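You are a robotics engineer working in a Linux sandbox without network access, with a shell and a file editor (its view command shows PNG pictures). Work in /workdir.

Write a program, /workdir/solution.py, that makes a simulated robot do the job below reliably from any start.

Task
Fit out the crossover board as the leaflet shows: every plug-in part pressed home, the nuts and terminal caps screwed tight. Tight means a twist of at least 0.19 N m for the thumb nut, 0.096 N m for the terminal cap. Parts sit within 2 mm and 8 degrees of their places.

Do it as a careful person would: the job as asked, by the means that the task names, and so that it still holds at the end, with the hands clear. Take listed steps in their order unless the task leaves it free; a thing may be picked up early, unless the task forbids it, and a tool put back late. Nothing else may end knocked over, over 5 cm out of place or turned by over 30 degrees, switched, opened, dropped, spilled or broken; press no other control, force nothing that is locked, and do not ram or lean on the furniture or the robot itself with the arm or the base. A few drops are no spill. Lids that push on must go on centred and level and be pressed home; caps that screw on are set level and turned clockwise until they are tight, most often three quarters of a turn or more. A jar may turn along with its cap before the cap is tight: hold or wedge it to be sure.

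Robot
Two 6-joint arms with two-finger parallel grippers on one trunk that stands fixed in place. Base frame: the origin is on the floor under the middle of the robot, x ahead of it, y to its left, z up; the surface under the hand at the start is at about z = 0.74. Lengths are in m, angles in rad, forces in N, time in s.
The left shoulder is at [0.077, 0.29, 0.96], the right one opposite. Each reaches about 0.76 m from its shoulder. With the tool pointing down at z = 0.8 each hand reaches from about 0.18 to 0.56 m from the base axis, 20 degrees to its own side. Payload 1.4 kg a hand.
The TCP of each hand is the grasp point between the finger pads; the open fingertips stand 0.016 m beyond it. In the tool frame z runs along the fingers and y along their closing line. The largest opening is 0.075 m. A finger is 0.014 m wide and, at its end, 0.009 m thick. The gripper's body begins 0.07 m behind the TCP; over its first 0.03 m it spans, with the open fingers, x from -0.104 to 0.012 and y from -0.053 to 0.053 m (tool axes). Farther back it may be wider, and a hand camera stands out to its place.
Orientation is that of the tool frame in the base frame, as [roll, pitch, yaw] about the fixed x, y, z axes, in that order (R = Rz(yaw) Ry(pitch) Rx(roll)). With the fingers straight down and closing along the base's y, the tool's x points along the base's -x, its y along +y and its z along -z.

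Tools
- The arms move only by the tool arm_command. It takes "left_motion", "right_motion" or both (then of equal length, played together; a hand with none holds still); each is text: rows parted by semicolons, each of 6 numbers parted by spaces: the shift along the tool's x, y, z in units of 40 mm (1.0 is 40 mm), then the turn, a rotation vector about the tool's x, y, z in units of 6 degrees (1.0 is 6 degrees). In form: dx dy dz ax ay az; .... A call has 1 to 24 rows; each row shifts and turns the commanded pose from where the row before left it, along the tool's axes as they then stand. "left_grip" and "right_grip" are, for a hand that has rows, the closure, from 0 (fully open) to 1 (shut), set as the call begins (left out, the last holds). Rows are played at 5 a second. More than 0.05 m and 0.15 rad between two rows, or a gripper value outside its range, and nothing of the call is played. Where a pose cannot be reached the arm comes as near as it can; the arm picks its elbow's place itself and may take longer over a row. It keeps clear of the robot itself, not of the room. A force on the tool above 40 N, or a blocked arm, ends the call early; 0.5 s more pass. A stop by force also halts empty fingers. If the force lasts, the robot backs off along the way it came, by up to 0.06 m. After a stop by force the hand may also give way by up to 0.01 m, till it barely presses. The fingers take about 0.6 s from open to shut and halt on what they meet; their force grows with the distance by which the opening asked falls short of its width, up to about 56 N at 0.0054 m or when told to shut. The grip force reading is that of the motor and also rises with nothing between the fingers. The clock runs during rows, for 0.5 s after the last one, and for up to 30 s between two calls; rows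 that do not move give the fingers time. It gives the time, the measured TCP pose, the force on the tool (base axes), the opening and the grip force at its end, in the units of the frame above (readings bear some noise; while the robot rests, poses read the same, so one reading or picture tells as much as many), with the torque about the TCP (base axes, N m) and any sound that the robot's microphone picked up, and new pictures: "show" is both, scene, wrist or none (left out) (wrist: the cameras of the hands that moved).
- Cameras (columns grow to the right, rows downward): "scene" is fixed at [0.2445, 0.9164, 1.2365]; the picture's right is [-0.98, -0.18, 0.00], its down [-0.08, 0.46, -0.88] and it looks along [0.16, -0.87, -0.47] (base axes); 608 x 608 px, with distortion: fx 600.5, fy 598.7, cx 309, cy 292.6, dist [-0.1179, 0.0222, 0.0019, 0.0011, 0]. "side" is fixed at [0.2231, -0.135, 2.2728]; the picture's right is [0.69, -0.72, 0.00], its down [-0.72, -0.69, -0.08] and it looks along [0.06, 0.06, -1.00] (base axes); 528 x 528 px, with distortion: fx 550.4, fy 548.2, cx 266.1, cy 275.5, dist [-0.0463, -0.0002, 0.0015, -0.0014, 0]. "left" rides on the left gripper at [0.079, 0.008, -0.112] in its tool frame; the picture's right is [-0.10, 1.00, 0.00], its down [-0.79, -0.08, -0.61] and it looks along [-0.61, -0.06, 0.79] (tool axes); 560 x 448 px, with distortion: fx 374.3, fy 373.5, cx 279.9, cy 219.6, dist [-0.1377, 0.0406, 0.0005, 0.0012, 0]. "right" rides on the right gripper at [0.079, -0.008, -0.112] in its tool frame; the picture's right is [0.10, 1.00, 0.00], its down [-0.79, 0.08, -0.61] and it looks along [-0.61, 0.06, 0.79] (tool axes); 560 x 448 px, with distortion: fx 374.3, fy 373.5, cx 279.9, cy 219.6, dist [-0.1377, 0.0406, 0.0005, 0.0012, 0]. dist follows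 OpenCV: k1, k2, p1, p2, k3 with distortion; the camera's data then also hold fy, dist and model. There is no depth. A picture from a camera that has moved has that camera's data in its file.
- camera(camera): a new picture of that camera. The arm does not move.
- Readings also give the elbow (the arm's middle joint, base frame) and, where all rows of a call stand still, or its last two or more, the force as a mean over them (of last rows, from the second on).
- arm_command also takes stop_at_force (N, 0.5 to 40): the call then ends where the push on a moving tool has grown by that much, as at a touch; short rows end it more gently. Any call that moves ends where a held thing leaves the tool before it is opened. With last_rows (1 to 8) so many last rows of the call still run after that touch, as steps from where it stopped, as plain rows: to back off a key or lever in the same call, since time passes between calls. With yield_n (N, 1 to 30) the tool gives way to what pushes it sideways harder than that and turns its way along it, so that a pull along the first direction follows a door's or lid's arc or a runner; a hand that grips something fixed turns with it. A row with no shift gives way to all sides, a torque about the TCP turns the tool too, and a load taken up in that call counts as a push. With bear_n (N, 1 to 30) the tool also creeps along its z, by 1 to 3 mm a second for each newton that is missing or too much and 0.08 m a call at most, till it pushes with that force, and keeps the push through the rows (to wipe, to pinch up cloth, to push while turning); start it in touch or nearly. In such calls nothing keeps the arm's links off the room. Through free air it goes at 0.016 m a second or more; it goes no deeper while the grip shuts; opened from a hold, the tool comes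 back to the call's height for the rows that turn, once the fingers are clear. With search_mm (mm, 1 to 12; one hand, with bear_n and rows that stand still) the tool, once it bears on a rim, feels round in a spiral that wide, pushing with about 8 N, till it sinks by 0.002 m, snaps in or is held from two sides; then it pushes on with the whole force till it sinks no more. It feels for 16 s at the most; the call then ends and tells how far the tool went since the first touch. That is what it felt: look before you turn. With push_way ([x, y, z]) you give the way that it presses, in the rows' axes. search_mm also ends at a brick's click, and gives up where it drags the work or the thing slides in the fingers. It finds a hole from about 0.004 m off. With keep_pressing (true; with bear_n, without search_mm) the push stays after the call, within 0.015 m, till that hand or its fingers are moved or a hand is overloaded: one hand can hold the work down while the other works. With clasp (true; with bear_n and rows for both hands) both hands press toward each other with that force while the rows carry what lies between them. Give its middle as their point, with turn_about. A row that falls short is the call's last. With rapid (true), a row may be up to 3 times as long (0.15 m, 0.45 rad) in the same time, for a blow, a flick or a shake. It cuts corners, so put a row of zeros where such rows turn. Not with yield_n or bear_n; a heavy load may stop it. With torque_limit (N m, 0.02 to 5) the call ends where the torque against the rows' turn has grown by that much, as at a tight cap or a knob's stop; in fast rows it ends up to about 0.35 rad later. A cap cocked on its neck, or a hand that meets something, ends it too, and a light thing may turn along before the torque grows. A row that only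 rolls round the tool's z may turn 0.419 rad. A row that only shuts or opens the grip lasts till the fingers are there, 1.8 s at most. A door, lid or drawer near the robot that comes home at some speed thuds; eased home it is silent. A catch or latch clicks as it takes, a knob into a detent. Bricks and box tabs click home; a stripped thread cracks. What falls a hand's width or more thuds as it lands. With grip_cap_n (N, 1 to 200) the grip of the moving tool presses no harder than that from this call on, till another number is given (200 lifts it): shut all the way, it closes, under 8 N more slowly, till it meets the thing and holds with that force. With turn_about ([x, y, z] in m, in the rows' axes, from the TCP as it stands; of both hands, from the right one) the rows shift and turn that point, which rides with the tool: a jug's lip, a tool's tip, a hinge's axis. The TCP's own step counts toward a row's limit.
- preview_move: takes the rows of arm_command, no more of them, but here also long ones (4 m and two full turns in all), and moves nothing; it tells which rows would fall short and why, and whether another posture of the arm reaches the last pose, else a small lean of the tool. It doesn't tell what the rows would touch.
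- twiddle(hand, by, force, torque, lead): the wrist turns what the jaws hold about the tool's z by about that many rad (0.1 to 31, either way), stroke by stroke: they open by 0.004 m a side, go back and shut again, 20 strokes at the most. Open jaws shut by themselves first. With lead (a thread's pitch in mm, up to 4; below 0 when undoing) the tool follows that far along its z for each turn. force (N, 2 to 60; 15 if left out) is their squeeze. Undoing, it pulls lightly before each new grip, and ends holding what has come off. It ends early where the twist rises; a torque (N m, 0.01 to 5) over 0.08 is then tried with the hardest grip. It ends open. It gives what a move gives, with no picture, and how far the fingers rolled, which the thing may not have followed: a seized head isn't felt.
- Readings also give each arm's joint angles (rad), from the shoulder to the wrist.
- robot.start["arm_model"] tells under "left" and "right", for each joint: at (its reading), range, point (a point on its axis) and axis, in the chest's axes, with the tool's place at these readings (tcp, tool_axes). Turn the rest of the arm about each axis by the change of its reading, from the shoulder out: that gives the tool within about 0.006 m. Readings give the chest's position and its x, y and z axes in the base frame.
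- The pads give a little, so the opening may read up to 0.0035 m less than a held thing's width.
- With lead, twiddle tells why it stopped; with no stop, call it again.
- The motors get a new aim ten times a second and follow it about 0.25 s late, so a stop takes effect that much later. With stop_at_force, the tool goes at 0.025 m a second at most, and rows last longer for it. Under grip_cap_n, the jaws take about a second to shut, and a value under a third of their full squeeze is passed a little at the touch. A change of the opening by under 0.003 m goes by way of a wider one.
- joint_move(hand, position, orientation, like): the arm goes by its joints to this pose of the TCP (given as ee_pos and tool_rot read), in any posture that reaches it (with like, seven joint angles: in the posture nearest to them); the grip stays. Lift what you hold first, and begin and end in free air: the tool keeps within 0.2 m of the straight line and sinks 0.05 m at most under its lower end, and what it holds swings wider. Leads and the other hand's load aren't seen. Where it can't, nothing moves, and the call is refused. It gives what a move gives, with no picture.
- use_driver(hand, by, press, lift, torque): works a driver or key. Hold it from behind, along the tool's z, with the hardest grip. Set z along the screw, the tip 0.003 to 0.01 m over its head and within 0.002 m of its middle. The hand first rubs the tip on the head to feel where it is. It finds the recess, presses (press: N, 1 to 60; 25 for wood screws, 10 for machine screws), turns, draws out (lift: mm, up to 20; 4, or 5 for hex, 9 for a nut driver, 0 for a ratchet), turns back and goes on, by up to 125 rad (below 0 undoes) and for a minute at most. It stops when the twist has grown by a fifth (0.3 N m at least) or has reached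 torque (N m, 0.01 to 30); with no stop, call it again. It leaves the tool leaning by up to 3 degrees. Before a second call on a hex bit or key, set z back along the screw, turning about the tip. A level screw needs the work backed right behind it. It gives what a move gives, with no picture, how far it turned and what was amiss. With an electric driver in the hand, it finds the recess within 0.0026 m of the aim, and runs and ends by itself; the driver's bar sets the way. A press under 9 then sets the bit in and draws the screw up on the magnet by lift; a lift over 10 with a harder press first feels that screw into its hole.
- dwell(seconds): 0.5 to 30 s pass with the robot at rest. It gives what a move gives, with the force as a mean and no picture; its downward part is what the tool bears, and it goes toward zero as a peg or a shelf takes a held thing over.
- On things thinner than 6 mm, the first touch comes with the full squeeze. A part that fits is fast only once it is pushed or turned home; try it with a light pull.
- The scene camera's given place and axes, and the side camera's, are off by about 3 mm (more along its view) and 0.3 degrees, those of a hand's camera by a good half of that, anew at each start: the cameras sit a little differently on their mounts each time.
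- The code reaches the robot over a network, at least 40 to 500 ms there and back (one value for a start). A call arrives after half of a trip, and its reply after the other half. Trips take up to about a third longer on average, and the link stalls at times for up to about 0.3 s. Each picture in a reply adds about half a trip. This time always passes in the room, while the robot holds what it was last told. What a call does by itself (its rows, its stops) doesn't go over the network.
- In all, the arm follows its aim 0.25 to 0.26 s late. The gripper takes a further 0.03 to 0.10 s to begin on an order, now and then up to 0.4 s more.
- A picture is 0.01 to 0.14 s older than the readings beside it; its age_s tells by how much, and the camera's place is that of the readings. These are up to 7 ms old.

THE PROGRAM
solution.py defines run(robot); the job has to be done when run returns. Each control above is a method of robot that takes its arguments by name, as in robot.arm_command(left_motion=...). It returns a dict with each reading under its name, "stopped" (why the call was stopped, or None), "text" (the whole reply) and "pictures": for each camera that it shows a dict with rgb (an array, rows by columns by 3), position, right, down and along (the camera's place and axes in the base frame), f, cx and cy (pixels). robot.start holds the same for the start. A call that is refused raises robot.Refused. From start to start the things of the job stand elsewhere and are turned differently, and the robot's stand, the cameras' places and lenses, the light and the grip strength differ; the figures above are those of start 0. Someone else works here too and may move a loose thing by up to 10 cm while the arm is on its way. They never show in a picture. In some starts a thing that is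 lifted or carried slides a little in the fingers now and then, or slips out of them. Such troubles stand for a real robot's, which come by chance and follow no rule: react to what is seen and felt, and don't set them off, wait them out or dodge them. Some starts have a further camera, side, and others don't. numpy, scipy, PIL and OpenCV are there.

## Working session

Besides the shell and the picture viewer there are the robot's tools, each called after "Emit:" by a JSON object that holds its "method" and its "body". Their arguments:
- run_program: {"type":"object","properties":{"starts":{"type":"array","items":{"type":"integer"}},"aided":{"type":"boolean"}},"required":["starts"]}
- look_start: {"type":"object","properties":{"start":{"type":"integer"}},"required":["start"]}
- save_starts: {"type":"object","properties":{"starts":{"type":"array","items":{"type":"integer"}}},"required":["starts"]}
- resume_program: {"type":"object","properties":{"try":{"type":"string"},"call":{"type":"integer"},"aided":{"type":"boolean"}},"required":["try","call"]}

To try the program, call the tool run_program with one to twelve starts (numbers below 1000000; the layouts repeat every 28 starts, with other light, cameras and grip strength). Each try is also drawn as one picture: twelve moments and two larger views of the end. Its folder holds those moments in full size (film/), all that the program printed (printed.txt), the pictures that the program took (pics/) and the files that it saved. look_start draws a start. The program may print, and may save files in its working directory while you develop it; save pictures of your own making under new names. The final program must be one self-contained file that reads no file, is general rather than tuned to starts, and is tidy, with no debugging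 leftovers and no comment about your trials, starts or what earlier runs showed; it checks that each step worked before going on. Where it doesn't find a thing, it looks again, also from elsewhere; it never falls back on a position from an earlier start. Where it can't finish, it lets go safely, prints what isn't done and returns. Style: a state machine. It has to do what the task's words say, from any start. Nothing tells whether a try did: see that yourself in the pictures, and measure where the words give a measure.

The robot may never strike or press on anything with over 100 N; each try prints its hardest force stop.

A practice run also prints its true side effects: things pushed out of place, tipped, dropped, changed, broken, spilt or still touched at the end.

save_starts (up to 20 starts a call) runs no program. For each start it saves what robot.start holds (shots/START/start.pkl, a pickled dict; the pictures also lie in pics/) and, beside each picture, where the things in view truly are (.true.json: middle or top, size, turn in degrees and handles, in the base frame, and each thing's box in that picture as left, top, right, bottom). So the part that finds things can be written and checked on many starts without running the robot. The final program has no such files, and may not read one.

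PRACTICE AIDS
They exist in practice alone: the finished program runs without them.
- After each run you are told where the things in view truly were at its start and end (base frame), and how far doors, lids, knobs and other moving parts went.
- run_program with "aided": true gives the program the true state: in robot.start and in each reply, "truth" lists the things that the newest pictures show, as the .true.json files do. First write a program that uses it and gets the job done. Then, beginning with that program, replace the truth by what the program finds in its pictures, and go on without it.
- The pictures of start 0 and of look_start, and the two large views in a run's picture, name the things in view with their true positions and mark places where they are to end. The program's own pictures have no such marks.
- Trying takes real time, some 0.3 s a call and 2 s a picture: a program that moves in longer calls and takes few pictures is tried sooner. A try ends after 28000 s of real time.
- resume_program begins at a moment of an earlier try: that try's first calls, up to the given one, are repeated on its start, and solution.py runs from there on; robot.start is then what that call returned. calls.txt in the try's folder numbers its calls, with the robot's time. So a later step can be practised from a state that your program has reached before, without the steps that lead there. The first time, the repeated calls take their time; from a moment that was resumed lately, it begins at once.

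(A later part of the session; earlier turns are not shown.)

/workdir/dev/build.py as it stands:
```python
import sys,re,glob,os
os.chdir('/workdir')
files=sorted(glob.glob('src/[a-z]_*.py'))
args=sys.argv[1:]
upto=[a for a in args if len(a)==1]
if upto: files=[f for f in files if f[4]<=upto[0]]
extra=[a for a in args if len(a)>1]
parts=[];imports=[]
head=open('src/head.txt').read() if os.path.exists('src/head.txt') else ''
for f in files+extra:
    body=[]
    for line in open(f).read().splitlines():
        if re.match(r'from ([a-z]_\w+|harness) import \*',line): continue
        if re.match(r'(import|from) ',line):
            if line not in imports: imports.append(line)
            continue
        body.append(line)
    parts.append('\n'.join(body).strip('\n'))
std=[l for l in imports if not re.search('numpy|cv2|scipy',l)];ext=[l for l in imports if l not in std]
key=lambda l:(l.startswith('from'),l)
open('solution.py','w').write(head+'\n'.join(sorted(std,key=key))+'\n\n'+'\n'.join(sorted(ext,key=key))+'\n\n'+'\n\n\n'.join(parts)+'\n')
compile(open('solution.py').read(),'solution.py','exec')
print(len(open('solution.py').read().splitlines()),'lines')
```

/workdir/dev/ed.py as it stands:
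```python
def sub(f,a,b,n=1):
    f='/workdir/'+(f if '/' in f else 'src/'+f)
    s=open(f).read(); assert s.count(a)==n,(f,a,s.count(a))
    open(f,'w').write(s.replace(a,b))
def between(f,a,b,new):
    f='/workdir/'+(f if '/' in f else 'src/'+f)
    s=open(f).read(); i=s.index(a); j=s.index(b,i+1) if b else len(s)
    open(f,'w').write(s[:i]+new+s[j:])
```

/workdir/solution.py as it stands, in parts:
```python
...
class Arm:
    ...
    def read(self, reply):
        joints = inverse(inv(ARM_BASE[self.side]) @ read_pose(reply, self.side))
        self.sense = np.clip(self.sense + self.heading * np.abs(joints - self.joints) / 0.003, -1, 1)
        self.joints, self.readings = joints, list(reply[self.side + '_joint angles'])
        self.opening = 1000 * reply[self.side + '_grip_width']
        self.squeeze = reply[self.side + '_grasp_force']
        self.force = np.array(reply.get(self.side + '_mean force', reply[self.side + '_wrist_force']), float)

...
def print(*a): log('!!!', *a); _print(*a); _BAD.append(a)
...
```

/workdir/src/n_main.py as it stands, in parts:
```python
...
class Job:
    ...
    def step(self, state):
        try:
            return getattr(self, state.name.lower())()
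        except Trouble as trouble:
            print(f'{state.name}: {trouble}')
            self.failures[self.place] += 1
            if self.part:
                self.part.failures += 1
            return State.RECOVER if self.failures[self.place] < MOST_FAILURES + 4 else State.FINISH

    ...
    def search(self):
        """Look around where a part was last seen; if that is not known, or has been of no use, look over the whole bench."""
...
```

```bash
cd /workdir; cat src/head.txt; cat src/a_geom.py src/b_model.py
```

```text
"""Fits out the crossover board as its leaflet shows.

The hand cameras find the board by its print, and each further sight of it corrects the arms' own readings. The loose
parts are found by colour and outline. For each place in the leaflet's order, a part is measured from close by, taken
up, passed between the hands until one holds it pins down, and pressed home or screwed tight; each step is checked by
sight, sound or touch. The state machine is the class Job at the end. Lengths are in mm, angles in rad.
"""
import numpy as np
import cv2
from scipy.spatial.transform import Rotation

DEG = np.pi / 180
EX, EY, EZ = np.eye(3)


# ---------------------------------------------------------------- geometry
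# Lengths are in mm. Poses are 4 x 4 matrices and may be stacked.

def turn(axis, angle):
    """Rotation about the x (0), y (1) or z (2) axis."""
    angle = np.asarray(angle, float)
    i, j = (axis + 1) % 3, (axis + 2) % 3
    T = np.zeros(angle.shape + (4, 4))
    T[..., axis, axis] = T[..., 3, 3] = 1
    T[..., i, i] = T[..., j, j] = np.cos(angle)
    T[..., j, i] = np.sin(angle)
    T[..., i, j] = -T[..., j, i]
    return T


def shift(v):
    v = np.asarray(v, float)
    T = np.zeros(v.shape[:-1] + (4, 4)) + np.eye(4)
    T[..., :3, 3] = v
    return T


def twist(v):
    """Pose from a shift (first three) and a rotation vector (last three)."""
    v = np.asarray(v, float)
    T = shift(v[..., :3])
    T[..., :3, :3] = Rotation.from_rotvec(v[..., 3:].reshape(-1, 3)).as_matrix().reshape(v.shape[:-1] + (3, 3))
    return T


def untwist(T):
    turns = Rotation.from_matrix(T[..., :3, :3].reshape(-1, 3, 3)).as_rotvec()
    return np.concatenate([T[..., :3, 3], turns.reshape(T.shape[:-2] + (3,))], -1)


def inv(T):
    out = np.zeros_like(T)
    out[..., :3, :3] = np.swapaxes(T[..., :3, :3], -1, -2)
    out[..., :3, 3] = -np.einsum('...ji,...j->...i', T[..., :3, :3], T[..., :3, 3])
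    out[..., 3, 3] = 1
    return out


def apply(T, points):
    return points @ np.swapaxes(T[..., :3, :3], -1, -2) + (T[..., None, :3, 3] if T.ndim > 2 else T[:3, 3])


def frame(x, z, origin):
    """Pose with the given z axis, and its x axis as near to x as can be."""
    z = unit(z)
    y = unit(np.cross(z, x))
    T = shift(origin)
    T[:3, :3] = np.stack([np.cross(y, z), y, z], -1)
    return T


def unit(v):
    v = np.asarray(v, float)
    return v / (norm(v)[..., None] + 1e-12)


def norm(v):
    return np.sqrt(np.sum(np.square(v), -1))


def wrap(angle, period=2 * np.pi):
    return (angle + period / 2) % period - period / 2


def downward(point, yaw=0.0, tilt=0.0):
    """Tool pose that points down, tilted by tilt towards the heading yaw."""
    return shift(point) @ turn(2, yaw) @ turn(1, np.pi - np.asarray(tilt))


# -------------------------------------------------------------- kinematics
# Joint angles: base, shoulder, elbow, wrist pitch, wrist yaw, roll; alike for both arms.

SHOULDER, UPPER_ARM, FOREARM, FOREARM_BEND, WRIST = 20.0, 264.0, 252.2, 0.2402, 74.0
HAND = np.array([44.0, 0.0, 166.3])
JOINT_LOW = np.array([-2.5, -1.53, 0.36, -1.53, -1.53, -2.05])
JOINT_HIGH = np.array([2.5, 2.05, 3.05, 1.53, 1.53, 2.05])


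def arm_points(q):
    """Shoulder, elbow, wrist pitch joint and wrist centre, from the arm's base."""
    pitch = np.stack([q[..., 1], q[..., 1] + q[..., 2] - FOREARM_BEND, q[..., 1:4].sum(-1)], -1)
    links = np.array([UPPER_ARM, FOREARM, WRIST])
    zero = np.zeros(q.shape[:-1] + (1,))
    out = SHOULDER + np.concatenate([zero, np.cumsum(links * np.sin(pitch), -1)], -1)
    up = np.concatenate([zero, np.cumsum(links * np.cos(pitch), -1)], -1)
    return np.stack([out * np.cos(q[..., :1]), out * np.sin(q[..., :1]), up], -1)


def forward(q):
    T = turn(2, q[..., 0]) @ turn(1, q[..., 1:4].sum(-1)) @ turn(0, q[..., 4]) @ turn(2, q[..., 5])
    T[..., :3, 3] = arm_points(q)[..., 3, :] + T[..., :3, :3] @ HAND
    return T


def inverse(T):
    """Joint angles for a tool pose; beyond reach the elbow's angle falls below its range."""
    centre = T[..., :3, 3] - T[..., :3, :3] @ HAND
    heading = np.arctan2(centre[..., 1], centre[..., 0])
    M = turn(2, -heading) @ T
    pitch = np.arctan2(M[..., 0, 2], M[..., 2, 2]) % (2 * np.pi)
    out = np.hypot(centre[..., 0], centre[..., 1]) - SHOULDER - WRIST * np.sin(pitch)
    up = centre[..., 2] - WRIST * np.cos(pitch)
    cosine = (out ** 2 + up ** 2 - UPPER_ARM ** 2 - FOREARM ** 2) / (2 * UPPER_ARM * FOREARM)
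    bend = np.arccos(np.clip(cosine, -1, 1))
    shoulder = np.arctan2(out, up) - np.arctan2(FOREARM * np.sin(bend), UPPER_ARM + FOREARM * np.cos(bend))
    elbow = bend + FOREARM_BEND
    return np.stack([heading, shoulder, elbow - np.maximum(cosine - 1, 0), pitch - shoulder - elbow,
                     -np.arcsin(np.clip(M[..., 1, 2], -1, 1)), np.arctan2(M[..., 1, 0], M[..., 1, 1])], -1)


def joint_room(q):
    """Distance of the nearest joint from the end of its range."""
    return np.minimum(q - JOINT_LOW, JOINT_HIGH - q).min(-1)


def weight_torques(q):
    """Rough torques (N m) of the arm's own weight."""
    pitch = q[..., 1:4].sum(-1)
    wrist = (0.82 + 0.47 * np.cos(q[..., 4])) * np.sin(pitch)
    elbow = wrist + 4.6 * np.sin(q[..., 1] + q[..., 2] - FOREARM_BEND)
    shoulder = elbow + 7.8 * np.sin(q[..., 1])
    return np.stack([0 * wrist, shoulder, elbow, wrist, 0.47 * np.sin(q[..., 4]) * np.cos(pitch), 0 * wrist], -1)
from a_geom import *
from dataclasses import dataclass


# ------------------------------------------------------------------ the kit
# Board frame: origin in the middle of the printed face, x towards the coils, y towards the rails.

TABLE = -16.0
TABLE_FRONT = -150.0
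SOCKET_TOP = 9.0
PIN_LENGTH = 8.0


@dataclass(frozen=True)
class Kind:
    """A sort of part. Its frame lies in the middle of the body: z up when fitted, y along the pins' row."""
    name: str
    size: tuple
    colour: str
    pitch: float = 0.0
    round: bool = False
    torque: float = 0.0
    lead: float = 0.0
    hub: float = 0.0
    weight: float = 0.0

    @property
    def half(self):
        return np.array(self.size) / 2

    @property
    def bevel(self):
        return 0.9 if self.pitch or self.torque else 0.3

    @property
    def flank(self):
        """From which height to which the part has its full width."""
        return self.hub - self.half[2], self.half[2]


LARGE_COIL = Kind('large coil', (56, 56, 26), 'black', round=True, weight=2.1)
MEDIUM_COIL = Kind('medium coil', (44, 44, 22), 'white', round=True, weight=1.3)
SMALL_COIL = Kind('small coil', (34, 34, 18), 'green', round=True, weight=0.7)
NUT = Kind('thumb nut', (26, 26, 13), 'brass', round=True, torque=0.19, lead=0.8, hub=4)
RED_CAP = Kind('red terminal cap', (21, 21, 20), 'red', round=True, torque=0.096, lead=1.1)
BLACK_CAP = Kind('black terminal cap', (21, 21, 20), 'black', round=True, torque=0.096, lead=1.1)
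FILM = Kind('film capacitor', (16, 31, 25), 'red', 22.5)
BOX = Kind('box capacitor', (13, 26, 20), 'yellow', 15)
CAN = Kind('can capacitor', (22, 22, 32), 'blue', 10, round=True)
LINK = Kind('link plug', (12, 16, 22), 'purple', 8)
CEMENT = Kind('cement resistor', (12, 26, 26), 'white', 18)
POWER = Kind('power resistor', (12, 20, 30), 'green', 12.5)
FUSE = Kind('tweeter fuse', (10, 29, 20), 'orange', 20)
LOAD = Kind('load plug', (18, 36, 22), 'grey', 26)
COILS = (LARGE_COIL, MEDIUM_COIL, SMALL_COIL)

# The edges of turned parts: radius, height, and the slopes of the normals on both sides of the edge.
CAP_RINGS = [(10.9, -10, -90, 0), (11, 3, 0, 0), (10.4, 8.1, 0, 45), (9, 10, 45, 90), (3.4, 10, 90, 90), (2, 10, 90, 90),
             (2.3, -10, -90, -90)]
RINGS = {CAN: [(9.6, -16, -90, -45), (11, -14.6, -45, 0), (11, 14.6, 0, 45), (8.5, 16.1, 90, 90)],
         NUT: [(13, -2.5, -90, 0), (13, 6.5, 0, 90), (3.2, 6.5, 90, 90), (7.7, -6.5, -90, -55), (4.2, -6.5, -90, -90)],
         RED_CAP: CAP_RINGS, BLACK_CAP: CAP_RINGS}


@dataclass(frozen=True)
class Place:
    """Where a part belongs: on a seat at (x, y, z), with the top of its stud or socket at mouth."""
    kind: Kind
    x: float
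    y: float
    z: float = SOCKET_TOP
    mouth: float = SOCKET_TOP

    @property
    def pose(self):
        return shift([self.x, self.y, self.z + self.kind.half[2]])

    @property
    def lift(self):
        """How far above its seat the part rests when it misses its stud or socket."""
        return self.mouth - self.z + PIN_LENGTH * bool(self.kind.pitch)


LEAFLET_STEPS = [
    [Place(LARGE_COIL, 55, 105, 0, 36), Place(MEDIUM_COIL, 55, 20, 0, 32), Place(SMALL_COIL, 55, -55, 0, 28)],
    [Place(NUT, 55, 105, 26, 36), Place(NUT, 55, 20, 22, 32), Place(NUT, 55, -55, 18, 28),
     Place(RED_CAP, 62, -124, 12, 21), Place(BLACK_CAP, 4, -124, 12, 21)],
    [Place(FILM, -10, 115), Place(FILM, -10, 15)],
    [Place(BOX, -10, 65), Place(CAN, -10, -35), Place(LINK, -10, -78)],
    [Place(CEMENT, -62, 115), Place(POWER, -62, 65), Place(CEMENT, -62, 15)],
    [Place(FUSE, -62, -40), Place(LOAD, -62, -105)],
]
PLACES = [place for step in LEAFLET_STEPS for place in step]
KINDS = list(dict.fromkeys(place.kind for place in PLACES))
SOCKETS = [place for place in PLACES if place.kind.pitch]
RAIL_X, RAIL_Y, RAIL_WIDTH = (40.0, -50.0), (185.0, 435.0), 32.0


class Solid:
    """A box, or a cylinder about its z axis."""

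    def __init__(self, pose, half, round=False):
        self.pose, self.half, self.round = pose, np.array(half, float), round
        self.centre, self.extent = pose[:3, 3], np.abs(pose[:3, :3]) @ self.half

    def distance(self, points):
        p = np.abs((points - self.pose[:3, 3]) @ self.pose[:3, :3])
        if self.round:
            d = np.stack([np.hypot(p[..., 0], p[..., 1]) - self.half[0], p[..., 2] - self.half[2]], -1)
        else:
            d = p - self.half
        return norm(np.maximum(d, 0)) + np.minimum(d.max(-1), 0)

    def hides(self, eye, points, margin=0.0):
        """Whether the lines of sight from the eye to the points pass through the solid."""
        start = (eye - self.pose[:3, 3]) @ self.pose[:3, :3]
        way = (points - eye) @ self.pose[:3, :3] + 1e-9
        half = self.half + margin
        a, b = (-half - start) / way, (half - start) / way
        near, far = np.minimum(a, b).max(-1), np.maximum(a, b).min(-1)
        if self.round:
            square = np.sum(way[..., :2] ** 2, -1)
            middle = -(way[..., :2] @ start[:2]) / square
            spread = middle ** 2 - (start[:2] @ start[:2] - half[0] ** 2) / square
            root = np.sqrt(np.maximum(spread, 0))
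            near, far = np.maximum(near, middle - root), np.minimum(far, middle + root)
        return (near < far) & (near < 1) & (far > 0)


def block(x, y, z, round=False):
    low, high = np.transpose([x, y, z]).astype(float)
    return Solid(shift((low + high) / 2), (high - low) / 2, round)


def post(x, y, radius, top):
    return block((x - radius, x + radius), (y - radius, y + radius), (0, top), True)


BOARD = [block((-103, 103), (-158, 158), (TABLE, -4)), block((-95, 95), (-150, 150), (TABLE, 0))]
RAILS = [block((x - RAIL_WIDTH / 2, x + RAIL_WIDTH / 2), RAIL_Y, (TABLE, 0)) for x in RAIL_X]
FITTINGS = ([block((s.x - 5, s.x + 5), (s.y - s.kind.pitch / 2 - 4, s.y + s.kind.pitch / 2 + 4), (0, SOCKET_TOP))
             for s in SOCKETS]
            + [post(p.x, p.y, 2.5, p.mouth) for p in PLACES if p.kind.torque]
            + [post(p.x, p.y, 11, p.z) for p in PLACES if p.kind in (RED_CAP, BLACK_CAP)])
```

```bash
cd /workdir; cat src/c_view.py src/d_calib.py
```

```text
from b_model import *
from functools import lru_cache


# ----------------------------------------------------------------- pictures

class View:
    """A picture, with its camera's pose in the board frame, a mask of what the gripper leaves free,
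    and the things that may stand in the way."""

    def __init__(self, picture, pose):
        self.rgb = np.ascontiguousarray(picture['rgb'])
        self.pose = pose
        self.focal = np.array([picture['f'], picture.get('fy', picture['f'])])
        self.centre = np.array([picture['cx'], picture['cy']])
        self.dist = np.array(picture.get('dist', np.zeros(5)), float)
        self.free = np.ones(self.rgb.shape[:2], np.uint8)
        self.hands = []

    @property
    @lru_cache(5)
    def light(self):
        return np.log(self.rgb.astype(np.float32) + 25)

    @property
    def eye(self):
        return self.pose[:3, 3]

    def pixels(self, local):
        """Pixels of points in the camera's frame; points behind or far beside it land outside the picture."""
        depth = np.maximum(local[..., 2], 1e-3)
        x, y = local[..., 0] / depth, local[..., 1] / depth
        r2 = x * x + y * y
        k1, k2, p1, p2 = self.dist[:4]
        gain = 1 + np.minimum(r2, 1.5) * (k1 + k2 * np.minimum(r2, 1.5))
        uv = np.stack([x * gain + 2 * p1 * x * y + p2 * (r2 + 2 * x * x),
                       y * gain + 2 * p2 * x * y + p1 * (r2 + 2 * y * y)], -1)
        return np.where(r2[..., None] < 4, uv * self.focal + self.centre, -999.0)

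    def project(self, points):
        return self.pixels((points - self.eye) @ self.pose[:3, :3])

    def rays(self, uv):
        uv = np.asarray(uv, float)
        K = np.array([[self.focal[0], 0, self.centre[0]], [0, self.focal[1], self.centre[1]], [0, 0, 1]])
        flat = cv2.undistortPoints(uv.reshape(-1, 1, 2), K, self.dist).reshape(uv.shape)
        return unit(np.concatenate([flat, np.ones(uv.shape[:-1] + (1,))], -1)) @ self.pose[:3, :3].T

    def on_level(self, uv, z):
        rays = self.rays(uv)
        return self.eye + rays * ((z - self.eye[2]) / np.minimum(rays[..., 2:], -1e-3))

    def sees(self, uv):
        return sample(self.free, uv, cv2.INTER_NEAREST) > 0

    def in_sight(self, points, solids=()):
        """Whether the points lie in the picture, hidden neither by a hand nor by one of the solids."""
        uv = self.project(points)
        seen = np.all((uv > 4) & (uv < np.array(self.rgb.shape[1::-1]) - 5), -1)
        for thing in self.hands + list(solids):
            seen[seen] = ~thing.hides(self.eye, points[seen], 0.3)
        return seen

    def cover(self, balls):
        """Mask out what the balls (rows of x, y, z and radius) may hide."""
        local = (balls[:, :3] - self.eye) @ self.pose[:3, :3]
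        for (u, v), depth, radius in zip(self.pixels(local), local[:, 2], balls[:, 3] + 10):
            if u > -900 and depth > radius:
                cv2.circle(self.free, (int(u), int(v)), int(self.focal[0] * radius / depth), 0, -1)

    def scale(self, point):
        """Pixels per mm at a point."""
        return self.focal[0] / norm(point - self.eye)


def sample(image, uv, how=cv2.INTER_LINEAR):
    flat = uv.reshape(-1, 2).astype(np.float32)
    rows = np.zeros((len(flat) // 512 + 1) * 512 * 2, np.float32).reshape(-1, 2)
    rows[:len(flat)] = flat
    out = cv2.remap(image, rows.reshape(-1, 512, 2), None, how)
    return out.reshape((-1,) + image.shape[2:])[:len(flat)].reshape(uv.shape[:-1] + image.shape[2:])


def camera_pose(picture):
    return frame(picture['right'], picture['along'], 1000 * np.asarray(picture['position']))


def stroke(a, b, count=6):
    return np.linspace(a, b, count)


def arcs(centre, radius, pieces, count=6):
    angles = 2 * np.pi * (np.arange(pieces)[:, None] + np.linspace(0.08, 0.92, count)) / pieces
    return list(np.asarray(centre) + radius * np.stack([np.cos(angles), np.sin(angles), 0 * angles], -1))


def normals(uv):
    """Unit normals to strokes of pixels."""
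    along = unit(np.gradient(uv, axis=-2))
    return np.stack([along[..., 1], -along[..., 0]], -1)


def profiles(image, uv, across, weights, offsets):
    """The picture across each stroke, averaged along the stroke."""
    values = sample(image, uv[:, :, None] + across[:, :, None] * offsets[:, None])
    weights = (weights / (weights.sum(1, keepdims=True) + 1e-9)).astype(np.float32)
    return np.einsum('nk,nk...->n...', weights, values)


def peaks(response, offsets, preference):
    """Offset and height of the best peak of each row."""
    inner = response[:, 1:-1]
    is_peak = (inner >= response[:, :-2]) & (inner > response[:, 2:])
    best = np.argmax(np.where(is_peak, inner * preference[1:-1], -1), 1)
    rows = np.arange(len(response))
    left, top, right = (response[rows, best + k] for k in range(3))
    fraction = np.clip(0.5 * (left - right) / np.minimum(left - 2 * top + right, -1e-9), -0.5, 0.5)
    return offsets[best + 1] + fraction * (offsets[1] - offsets[0]), top * is_peak[rows, best]


# --------------------------------------------------------- finding the board

def board_marks():
    """Strokes along the board's white print, and along the brass rings of its sockets."""
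    lines, rings = [], []
    for place in PLACES:
        x, y, (half_x, half_y, _) = place.x, place.y, place.kind.half + 1.8
        if place.kind.pitch:
            for side in (-1, 1):
                lines.append(stroke([x - half_x + 1.5, y + side * half_y, 0], [x + half_x - 1.5, y + side * half_y, 0]))
                for end in (-1, 1):
                    lines.append(stroke([x + side * half_x, y + end, 0], [x + side * half_x, y + end * (half_y - 1.5), 0]))
                rings += arcs([x, y + side * place.kind.pitch / 2, SOCKET_TOP], 2.6, 4)
        elif place.z == 0:
            lines += arcs([x, y, 0], half_x - 0.6, 12)
    return np.array(lines), np.array(rings)


PRINT_LINES, BRASS_RINGS = board_marks()


def match_marks(view, solids, radius):
    """Offsets of the board's marks from where the view's pose puts them."""
    offsets = np.arange(-radius - 2.5, radius + 2.6, 0.5)
    found = []
    for marks, channel, least in ((PRINT_LINES, 2, 0.07), (BRASS_RINGS, 0, 0.1)):
        uv = view.project(marks)
        across = normals(uv)
        seen = view.sees(uv + radius * across) & view.sees(uv - radius * across)
        if marks is BRASS_RINGS:
            seen &= (radius < 3) & (norm(uv[:, 0] - uv[:, -1]) > 5)[:, None]
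        keep = seen.sum(1) >= 4
        marks, uv, across, seen = marks[keep], uv[keep], across[keep], seen[keep]
        for solid in solids:
            seen &= ~solid.hides(view.eye, marks + [0, 0, 0.6], 0.5)
        keep = seen.sum(1) >= 4
        marks, uv, across, seen = marks[keep], uv[keep], across[keep], seen[keep]
        if not len(marks):
            continue
        p = profiles(view.light[..., channel], uv, across, seen, offsets)
        ridge = p[:, 4:-4] - 0.5 * (p[:, :-8] + p[:, 8:])
        ridge *= (p[:, 4:-4] > p[:, :-8]) & (p[:, 4:-4] > p[:, 8:])
        offset, height = peaks(ridge, offsets[4:-4], 1 / (1 + (offsets[4:-4] / radius) ** 2))
        middle = np.round((seen * np.arange(6)).sum(1) / seen.sum(1)).astype(int)
        rows = np.arange(len(marks))
        target = (uv[rows, middle] * across[rows, middle]).sum(-1) + offset
        found.append((marks[rows, middle], across[rows, middle], target, height > least))
    if not found:
        return None
    return [np.concatenate(column) for column in zip(*found)]


def track_board(view, solids, spread):
    """Refine the view's pose on the board's marks, from within spread mm.

    Returns the pose and its information matrix (for a twist in the camera's frame), or None."""
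    first = view.pose
    pivot = shift([0, 0, 150])
    prior = np.diag(1 / np.array([spread] * 3 + [spread / 200] * 3) ** 2)
    steps = np.vstack([np.zeros(6), np.diag([0.1] * 3 + [0.001] * 3)])
    state, result = np.zeros(6), None
    radii = [r for r in (12, 8, 5) if r <= 2.5 * spread + 2] + [3, 2]
    for radius in radii:
        matches = match_marks(view, solids, radius)
        if matches is None or matches[3].sum() < 10:
            result = None
            break
        points, across, target = (column[matches[3]] for column in matches[:3])
        for width in np.geomspace(radius / 2, max(radius / 8, 0.4), 4):
            poses = first @ pivot @ twist(state + steps) @ inv(pivot)
            error = (view.pixels(apply(inv(poses), points)) * across).sum(-1) - target
            J = (error[1:] - error[0]).T / steps[1:].diagonal()
            weight = 1 / (1 + (error[0] / width) ** 2) ** 2 / 0.4 ** 2
            information = J.T @ (J * weight[:, None])
            state = state - np.linalg.solve(information + prior, J.T @ (weight * error[0]) + prior @ state)
        view.pose = first @ pivot @ twist(state) @ inv(pivot)
        good = np.sum(np.abs(error[0]) < 0.7)
        result = (view.pose, information, good, len(matches[3])) if good >= max(10, 0.45 * len(matches[3])) else None
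    view.pose = first
    return result


def board_sketch(step):
    """A top view of the board and its rails: how brown they are, and their dark and white details."""
    x, y = np.meshgrid(np.arange(-125, 125, step), np.arange(-180, 280, step), indexing='ij')
    grid = np.stack([x, y, np.full(x.shape, -5.0)], -1)
    brown = np.any([solid.distance(grid) < 0 for solid in BOARD + RAILS], 0).astype(np.float32)
    detail = -np.any([solid.distance(grid + [0, 0, 9]) < 0.5 for solid in FITTINGS], 0).astype(np.float32)
    cells = np.round((PRINT_LINES.reshape(-1, 3)[:, :2] - grid[0, 0, :2]) / step).astype(int)
    detail[cells[:, 0], cells[:, 1]] += 0.4
    return np.dstack([brown, detail]), grid[0, 0, :2]


def search_board(view, area, tilts=(0.0,), yaws=np.arange(-12, 13, 3) * DEG):
    """Guesses, best first, at the camera's true pose, with the board's middle within area of where it is expected."""
    step = 3.0
    sketch, corner = board_sketch(step)
    x, y = np.meshgrid(np.arange(corner[0] - area, 125 + area, step), np.arange(corner[1] - area, 280 + area, step),
                       indexing='ij')
    grid = np.stack([x, y, 0 * x], -1)
    sketch = cv2.GaussianBlur(sketch, (0, 0), 1.0)
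    light = np.log(view.rgb.astype(np.float32) + 15)
    pivot = tuple(-corner[::-1] / step)
    guesses = []
    for tilt in tilts:
        pose = view.pose @ turn(0, tilt)
        uv = view.pixels(apply(inv(pose), grid))
        seen = view.sees(uv).astype(np.float32)
        top = sample(light, uv)
        brown = np.clip(top[..., 0] - top[..., 2] - 0.1, 0, 0.4) / 0.4
        brown = cv2.GaussianBlur((brown - 0.4) * seen, (0, 0), 1.0)
        grey = top.mean(-1)
        surround = cv2.GaussianBlur(grey * seen, (0, 0), 4) / (cv2.GaussianBlur(seen, (0, 0), 4) + 1e-3)
        detail = cv2.GaussianBlur(np.clip(grey - surround, -0.5, 0.5) * seen, (0, 0), 0.7)
        for yaw in yaws:
            turned = cv2.warpAffine(sketch, cv2.getRotationMatrix2D(pivot, yaw / DEG, 1), sketch.shape[1::-1])
            score = cv2.matchTemplate(np.dstack([brown, detail]), (turned - np.float32([0.5, 0])) * np.float32([1, 25]),
                                      cv2.TM_CCORR)
            i, j = np.unravel_index(np.argmax(score), score.shape)
            board = shift([i * step - area, j * step - area, 0]) @ turn(2, yaw)
            guesses.append((score[i, j], inv(board) @ pose))
    return [pose for _, pose in sorted(guesses, key=lambda guess: -guess[0])]


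# ------------------------------------------------------- finding the leaflet
# Leaflet frame: origin in the middle of its lower edge, y along that edge, z up the sheet, x into it.

LEAFLET_SLANT = 29.5 * DEG
LEAFLET_PANELS = [(140, 225, 55, 30, 2), (3, 212, 43, 23, 1), (-135, 212, 43, 23, 1),
                  (139, 127, 46, 25, 1), (0, 127, 46, 25, 1), (-160, 128, 45, 26, 1),
                  (153, 42, 52, 28, 1), (-2, 45, 56, 31, 2), (-142, 43, 54, 34, 2)]


def leaflet_probes():
    """Pairs of points on a picture of the leaflet and on the white paper beside it, with their weights."""
    pairs, weights = [], []
    for y, z, half_y, half_z, weight in LEAFLET_PANELS:
        for a, b in ((1, 0), (-1, 0), (0.5, 1), (-0.5, -1), (0.5, -1)):
            edge, out = np.array([0, y + a * half_y, z + b * half_z]), np.array([0, int(a), b])
            if abs(edge[1]) < 195:
                pairs.append([edge - 14 * out, edge + 9 * out])
                weights.append(weight)
    return np.array(pairs), np.array(weights)


def search_leaflet(views, low, high):
    """The pose of the leaflet, which stands on the table between the corners low and high."""
    pairs, weights = leaflet_probes()
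    blurred = [cv2.GaussianBlur(view.light[..., 2], (0, 0), 4 * view.scale(np.array([250, 0, 100]))) for view in views]
    low, high = np.array([*low, -28 * DEG]), np.array([*high, 28 * DEG])
    for step in np.outer([12, 4], [1, 1, 0.33 * DEG]):
        places = np.stack(np.meshgrid(*map(np.arange, low, high, step)), -1).reshape(-1, 3)
        poses = shift(places * [1, 1, 0] + TABLE * EZ) @ turn(2, places[:, 2]) @ turn(1, LEAFLET_SLANT)
        points, scores = apply(poses, pairs.reshape(-1, 3)).astype(np.float32), 0
        for view, image in zip(views, blurred):
            uv = view.project(points).reshape(len(poses), -1, 2, 2)
            values = sample(image, uv)
            scores += (np.clip(values[..., 1] - values[..., 0], -0.3, 0.25) - 0.04) * view.sees(uv).all(-1) @ weights
        low, high = (places[np.argmax(scores)] + sign * 1.4 * step for sign in (-1, 1))
    return poses[np.argmax(scores)]
from c_view import *


# -------------------------------------------------------------- calibration

SIDES = ('left', 'right')
ARM_BASE = {'left': shift([60, 300, 960]), 'right': shift([60, -300, 960])}
MOUNT = {side: frame([-0.0975 * sign, 0.9952, 0], [-0.6094, -0.0597 * sign, 0.7906], [79, 8 * sign, -112])
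         for side, sign in zip(SIDES, (1, -1))}
PIVOT = shift([0, 0, 150])
SEAT_SPREAD = np.array([1.2, 1.2, 2.0, 0.2 * DEG, 0.2 * DEG, 0.2 * DEG])


def read_pose(reply, side):
    pose = shift(1000 * np.asarray(reply[side + '_ee_pos'], float))
    pose[:3, :3] = Rotation.from_euler('xyz', reply[side + '_tool_rot']).as_matrix()
    return pose


class Calibration:
    """What the joints' readings mean in the board frame, fitted to the hand cameras' views of the board.

    The unknowns are the board's place and turn, and for each arm the error of its base, the joints' zeros,
    their sag under the arm's weight, their backlash, and the seat of its camera. The robot has been trued up in
    the middle of its reach, so that there the joints' errors turn the tool but hardly shift it."""

    MIDDLE = inverse(downward([400, 0, -70]))
    ARM_USUAL = DEG * np.concatenate([[0, 0, 0, 0, -0.7, 0], np.zeros(6), [0, 0.07, 0.08, 0.65, 0.8, 0], [-0.12] + [-0.03] * 5, np.zeros(6)])
    ARM_SPREAD = np.concatenate([[1.5] * 3, DEG * np.array([0.3, 0.5, 0.3]), DEG * np.array([0.8, 0.8, 0.8, 4, 4, 4]),
                                 DEG * np.array([0.01, 0.07, 0.1, 0.25, 0.3, 0.01]), [0.04 * DEG] * 6, SEAT_SPREAD])
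    USUAL = np.concatenate([[425, 0, 756, 0], ARM_USUAL, ARM_USUAL])
    SPREAD = np.concatenate([[70, 70, 4, 4 * DEG], ARM_SPREAD, ARM_SPREAD])
    MISFIT = np.diag(np.array([0.3] * 3 + [0.08 * DEG] * 3) ** 2)

    def __init__(self):
        self.sightings = {side: [] for side in SIDES}
        self.seats = {}
        self.state = np.zeros(len(self.USUAL))
        self.covariance = np.eye(len(self.USUAL))
        self.arms = self.unpack(self.state)

    def unpack(self, state):
        values = self.USUAL + state * self.SPREAD
        to_board = inv(shift(values[..., :3]) @ turn(2, values[..., 3]))
        arms = {'base': to_board}
        for side, v in zip(SIDES, (values[..., 4:34], values[..., 34:])):
            arm = dict(foot=to_board @ ARM_BASE[side], zero=v[..., 6:12], sag=v[..., 12:18], lash=v[..., 18:24],
                       mount=MOUNT[side] @ twist(v[..., 24:]))
            base = twist(v[..., :6])
            drift = base @ forward(self.corrected(arm, self.MIDDLE)) - forward(self.MIDDLE)
            arms[side] = arm | dict(origin=arm['foot'] @ shift(v[..., :3] - drift[..., :3, 3]) @ base)
        return arms

    @staticmethod
    def corrected(arm, joints, sense=0.0):
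        return joints + arm['zero'] + arm['sag'] * weight_torques(joints) + arm['lash'] * sense

    def tool(self, side, joints, sense=0.0, arms=None):
        arm = (arms or self.arms)[side]
        return arm['origin'] @ forward(self.corrected(arm, joints, sense))

    def camera(self, side, joints, sense=0.0, arms=None):
        return self.tool(side, joints, sense, arms) @ (arms or self.arms)[side]['mount']

    def joints(self, side, pose):
        """Readings at which the tool truly has this pose."""
        arm = self.arms[side]
        true = inverse(inv(arm['origin']) @ pose) - arm['zero']
        return true - arm['sag'] * weight_torques(true - arm['sag'] * weight_torques(true))

    def variants(self):
        """The present fit, and one copy of it for a small step in each unknown."""
        steps = np.vstack([np.zeros(len(self.state)), 1e-3 * np.eye(len(self.state))])
        return self.unpack((self.state + steps)[:, None])

    def doubt(self, side, joints):
        """How far (mm) a point ahead of the camera may lie from where it is expected."""
        poses = self.camera(side, joints, 0.0, self.variants())[:, 0] @ shift([0, 0, 220])
        J = (poses[1:, :3, 3] - poses[0, :3, 3]).T / 1e-3
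        return np.sqrt(np.linalg.eigvalsh(J @ self.covariance @ J.T)[-1] + 0.25)

    def add(self, side, joints, sense, pose, information):
        covariance = np.linalg.inv(information + 1e-3 * np.eye(6)) + self.MISFIT
        self.sightings[side].append((joints, sense, inv(pose @ PIVOT), np.linalg.cholesky(np.linalg.inv(covariance)).T))

    def misfits(self, side, arms):
        joints, sense, seen, whiten = (np.array(column) for column in zip(*self.sightings[side]))
        return np.einsum('nij,...nj->...ni', whiten, untwist(seen @ self.camera(side, joints, sense, arms) @ PIVOT))

    def fit(self, rounds=2):
        for _ in range(rounds):
            arms = self.variants()
            matrix, vector = np.eye(len(self.state)), self.state.copy()
            errors = [self.misfits(side, arms) for side in SIDES if self.sightings[side]]
            errors += [untwist(inv(seat) @ arms[side]['mount']) @ whiten.T for side, (seat, whiten) in self.seats.items()]
            for error in errors:
                size = np.mean(error[0] ** 2, -1, keepdims=True)
                error = error / np.sqrt(1 + size / max(4, 4 * np.median(size)))
                J = (error[1:] - error[0]).reshape(len(self.state), -1) / 1e-3
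                matrix += J @ J.T
                vector += J @ error[0].ravel()
            self.covariance = np.linalg.inv(matrix)
            self.state = self.state - self.covariance @ vector
        self.arms = self.unpack(self.state)
```

```bash
cd /workdir; python - <<'E'
import sys; sys.path.insert(0,'dev')
from ed import *
sub('src/n_main.py',"        except Trouble as trouble:\n            print(f'{state.name}: {trouble}')","        except (Trouble, ValueError) as trouble:\n            print(f'{state.name}: {trouble}')")
E
python dev/build.py; python - <<'E'
import ast,re,collections
src=open('/workdir/solution.py').read()
t=ast.parse(src)
words=collections.Counter(re.findall(r'[A-Za-z_]\w*',src))
for n in ast.walk(t):
    if isinstance(n,(ast.FunctionDef,ast.ClassDef)) and words[n.name]==1: print('def',n.name)
    if isinstance(n,ast.Name) and isinstance(n.ctx,ast.Store) and words[n.id]==1: print('name',n.id,n.lineno)
    if isinstance(n,ast.Attribute) and isinstance(n.ctx,ast.Store) and words[n.attr]==1: print('attr',n.attr,n.lineno)
# unused locals
for f in ast.walk(t):
    if isinstance(f,ast.FunctionDef):
        st={n.id for n in ast.walk(f) if isinstance(n,ast.Name) and isinstance(n.ctx,ast.Store)}|{a.arg for a in f.args.args}
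        ld={n.id for n in ast.walk(f) if isinstance(n,ast.Name) and isinstance(n.ctx,ast.Load)}
        u=st-ld-{'_','self'}
        if u: print(f.name,u)
print(max(len(l) for l in src.splitlines()))
print([l for l in src.splitlines() if re.search(r'open\(|truth|pickle|imwrite|trial|debug',l)])
E
head -25 solution.py
```

```text
2917 lines
def on_level
def __len__
def __getitem__
def locate
def search
def decide
def set_down
def tighten
def recover
def review
def finish
attr squeeze 1239
likeness {'shares'}
146
['            self.reopen(self.part)', '                    self.reopen(part)', '    def reopen(self, part):']
"""Fits out the crossover board as its leaflet shows.

The hand cameras find the board by its print, and each further sight of it corrects the arms' own readings. The loose
parts are found by colour and outline. For each place in the leaflet's order, a part is measured from close by, taken
up, passed between the hands until one holds it pins down, and pressed home or screwed tight; each step is checked by
sight, sound or touch. The state machine is the class Job at the end. Lengths are in mm, angles in rad.
"""
import heapq
import re
from collections import Counter
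from contextlib import suppress
from dataclasses import dataclass
from enum import Enum, auto
from functools import lru_cache
from functools import partial
from itertools import islice, repeat
from itertools import product

import cv2
import numpy as np
from scipy.spatial.transform import Rotation

DEG = np.pi / 180
EX, EY, EZ = np.eye(3)
```

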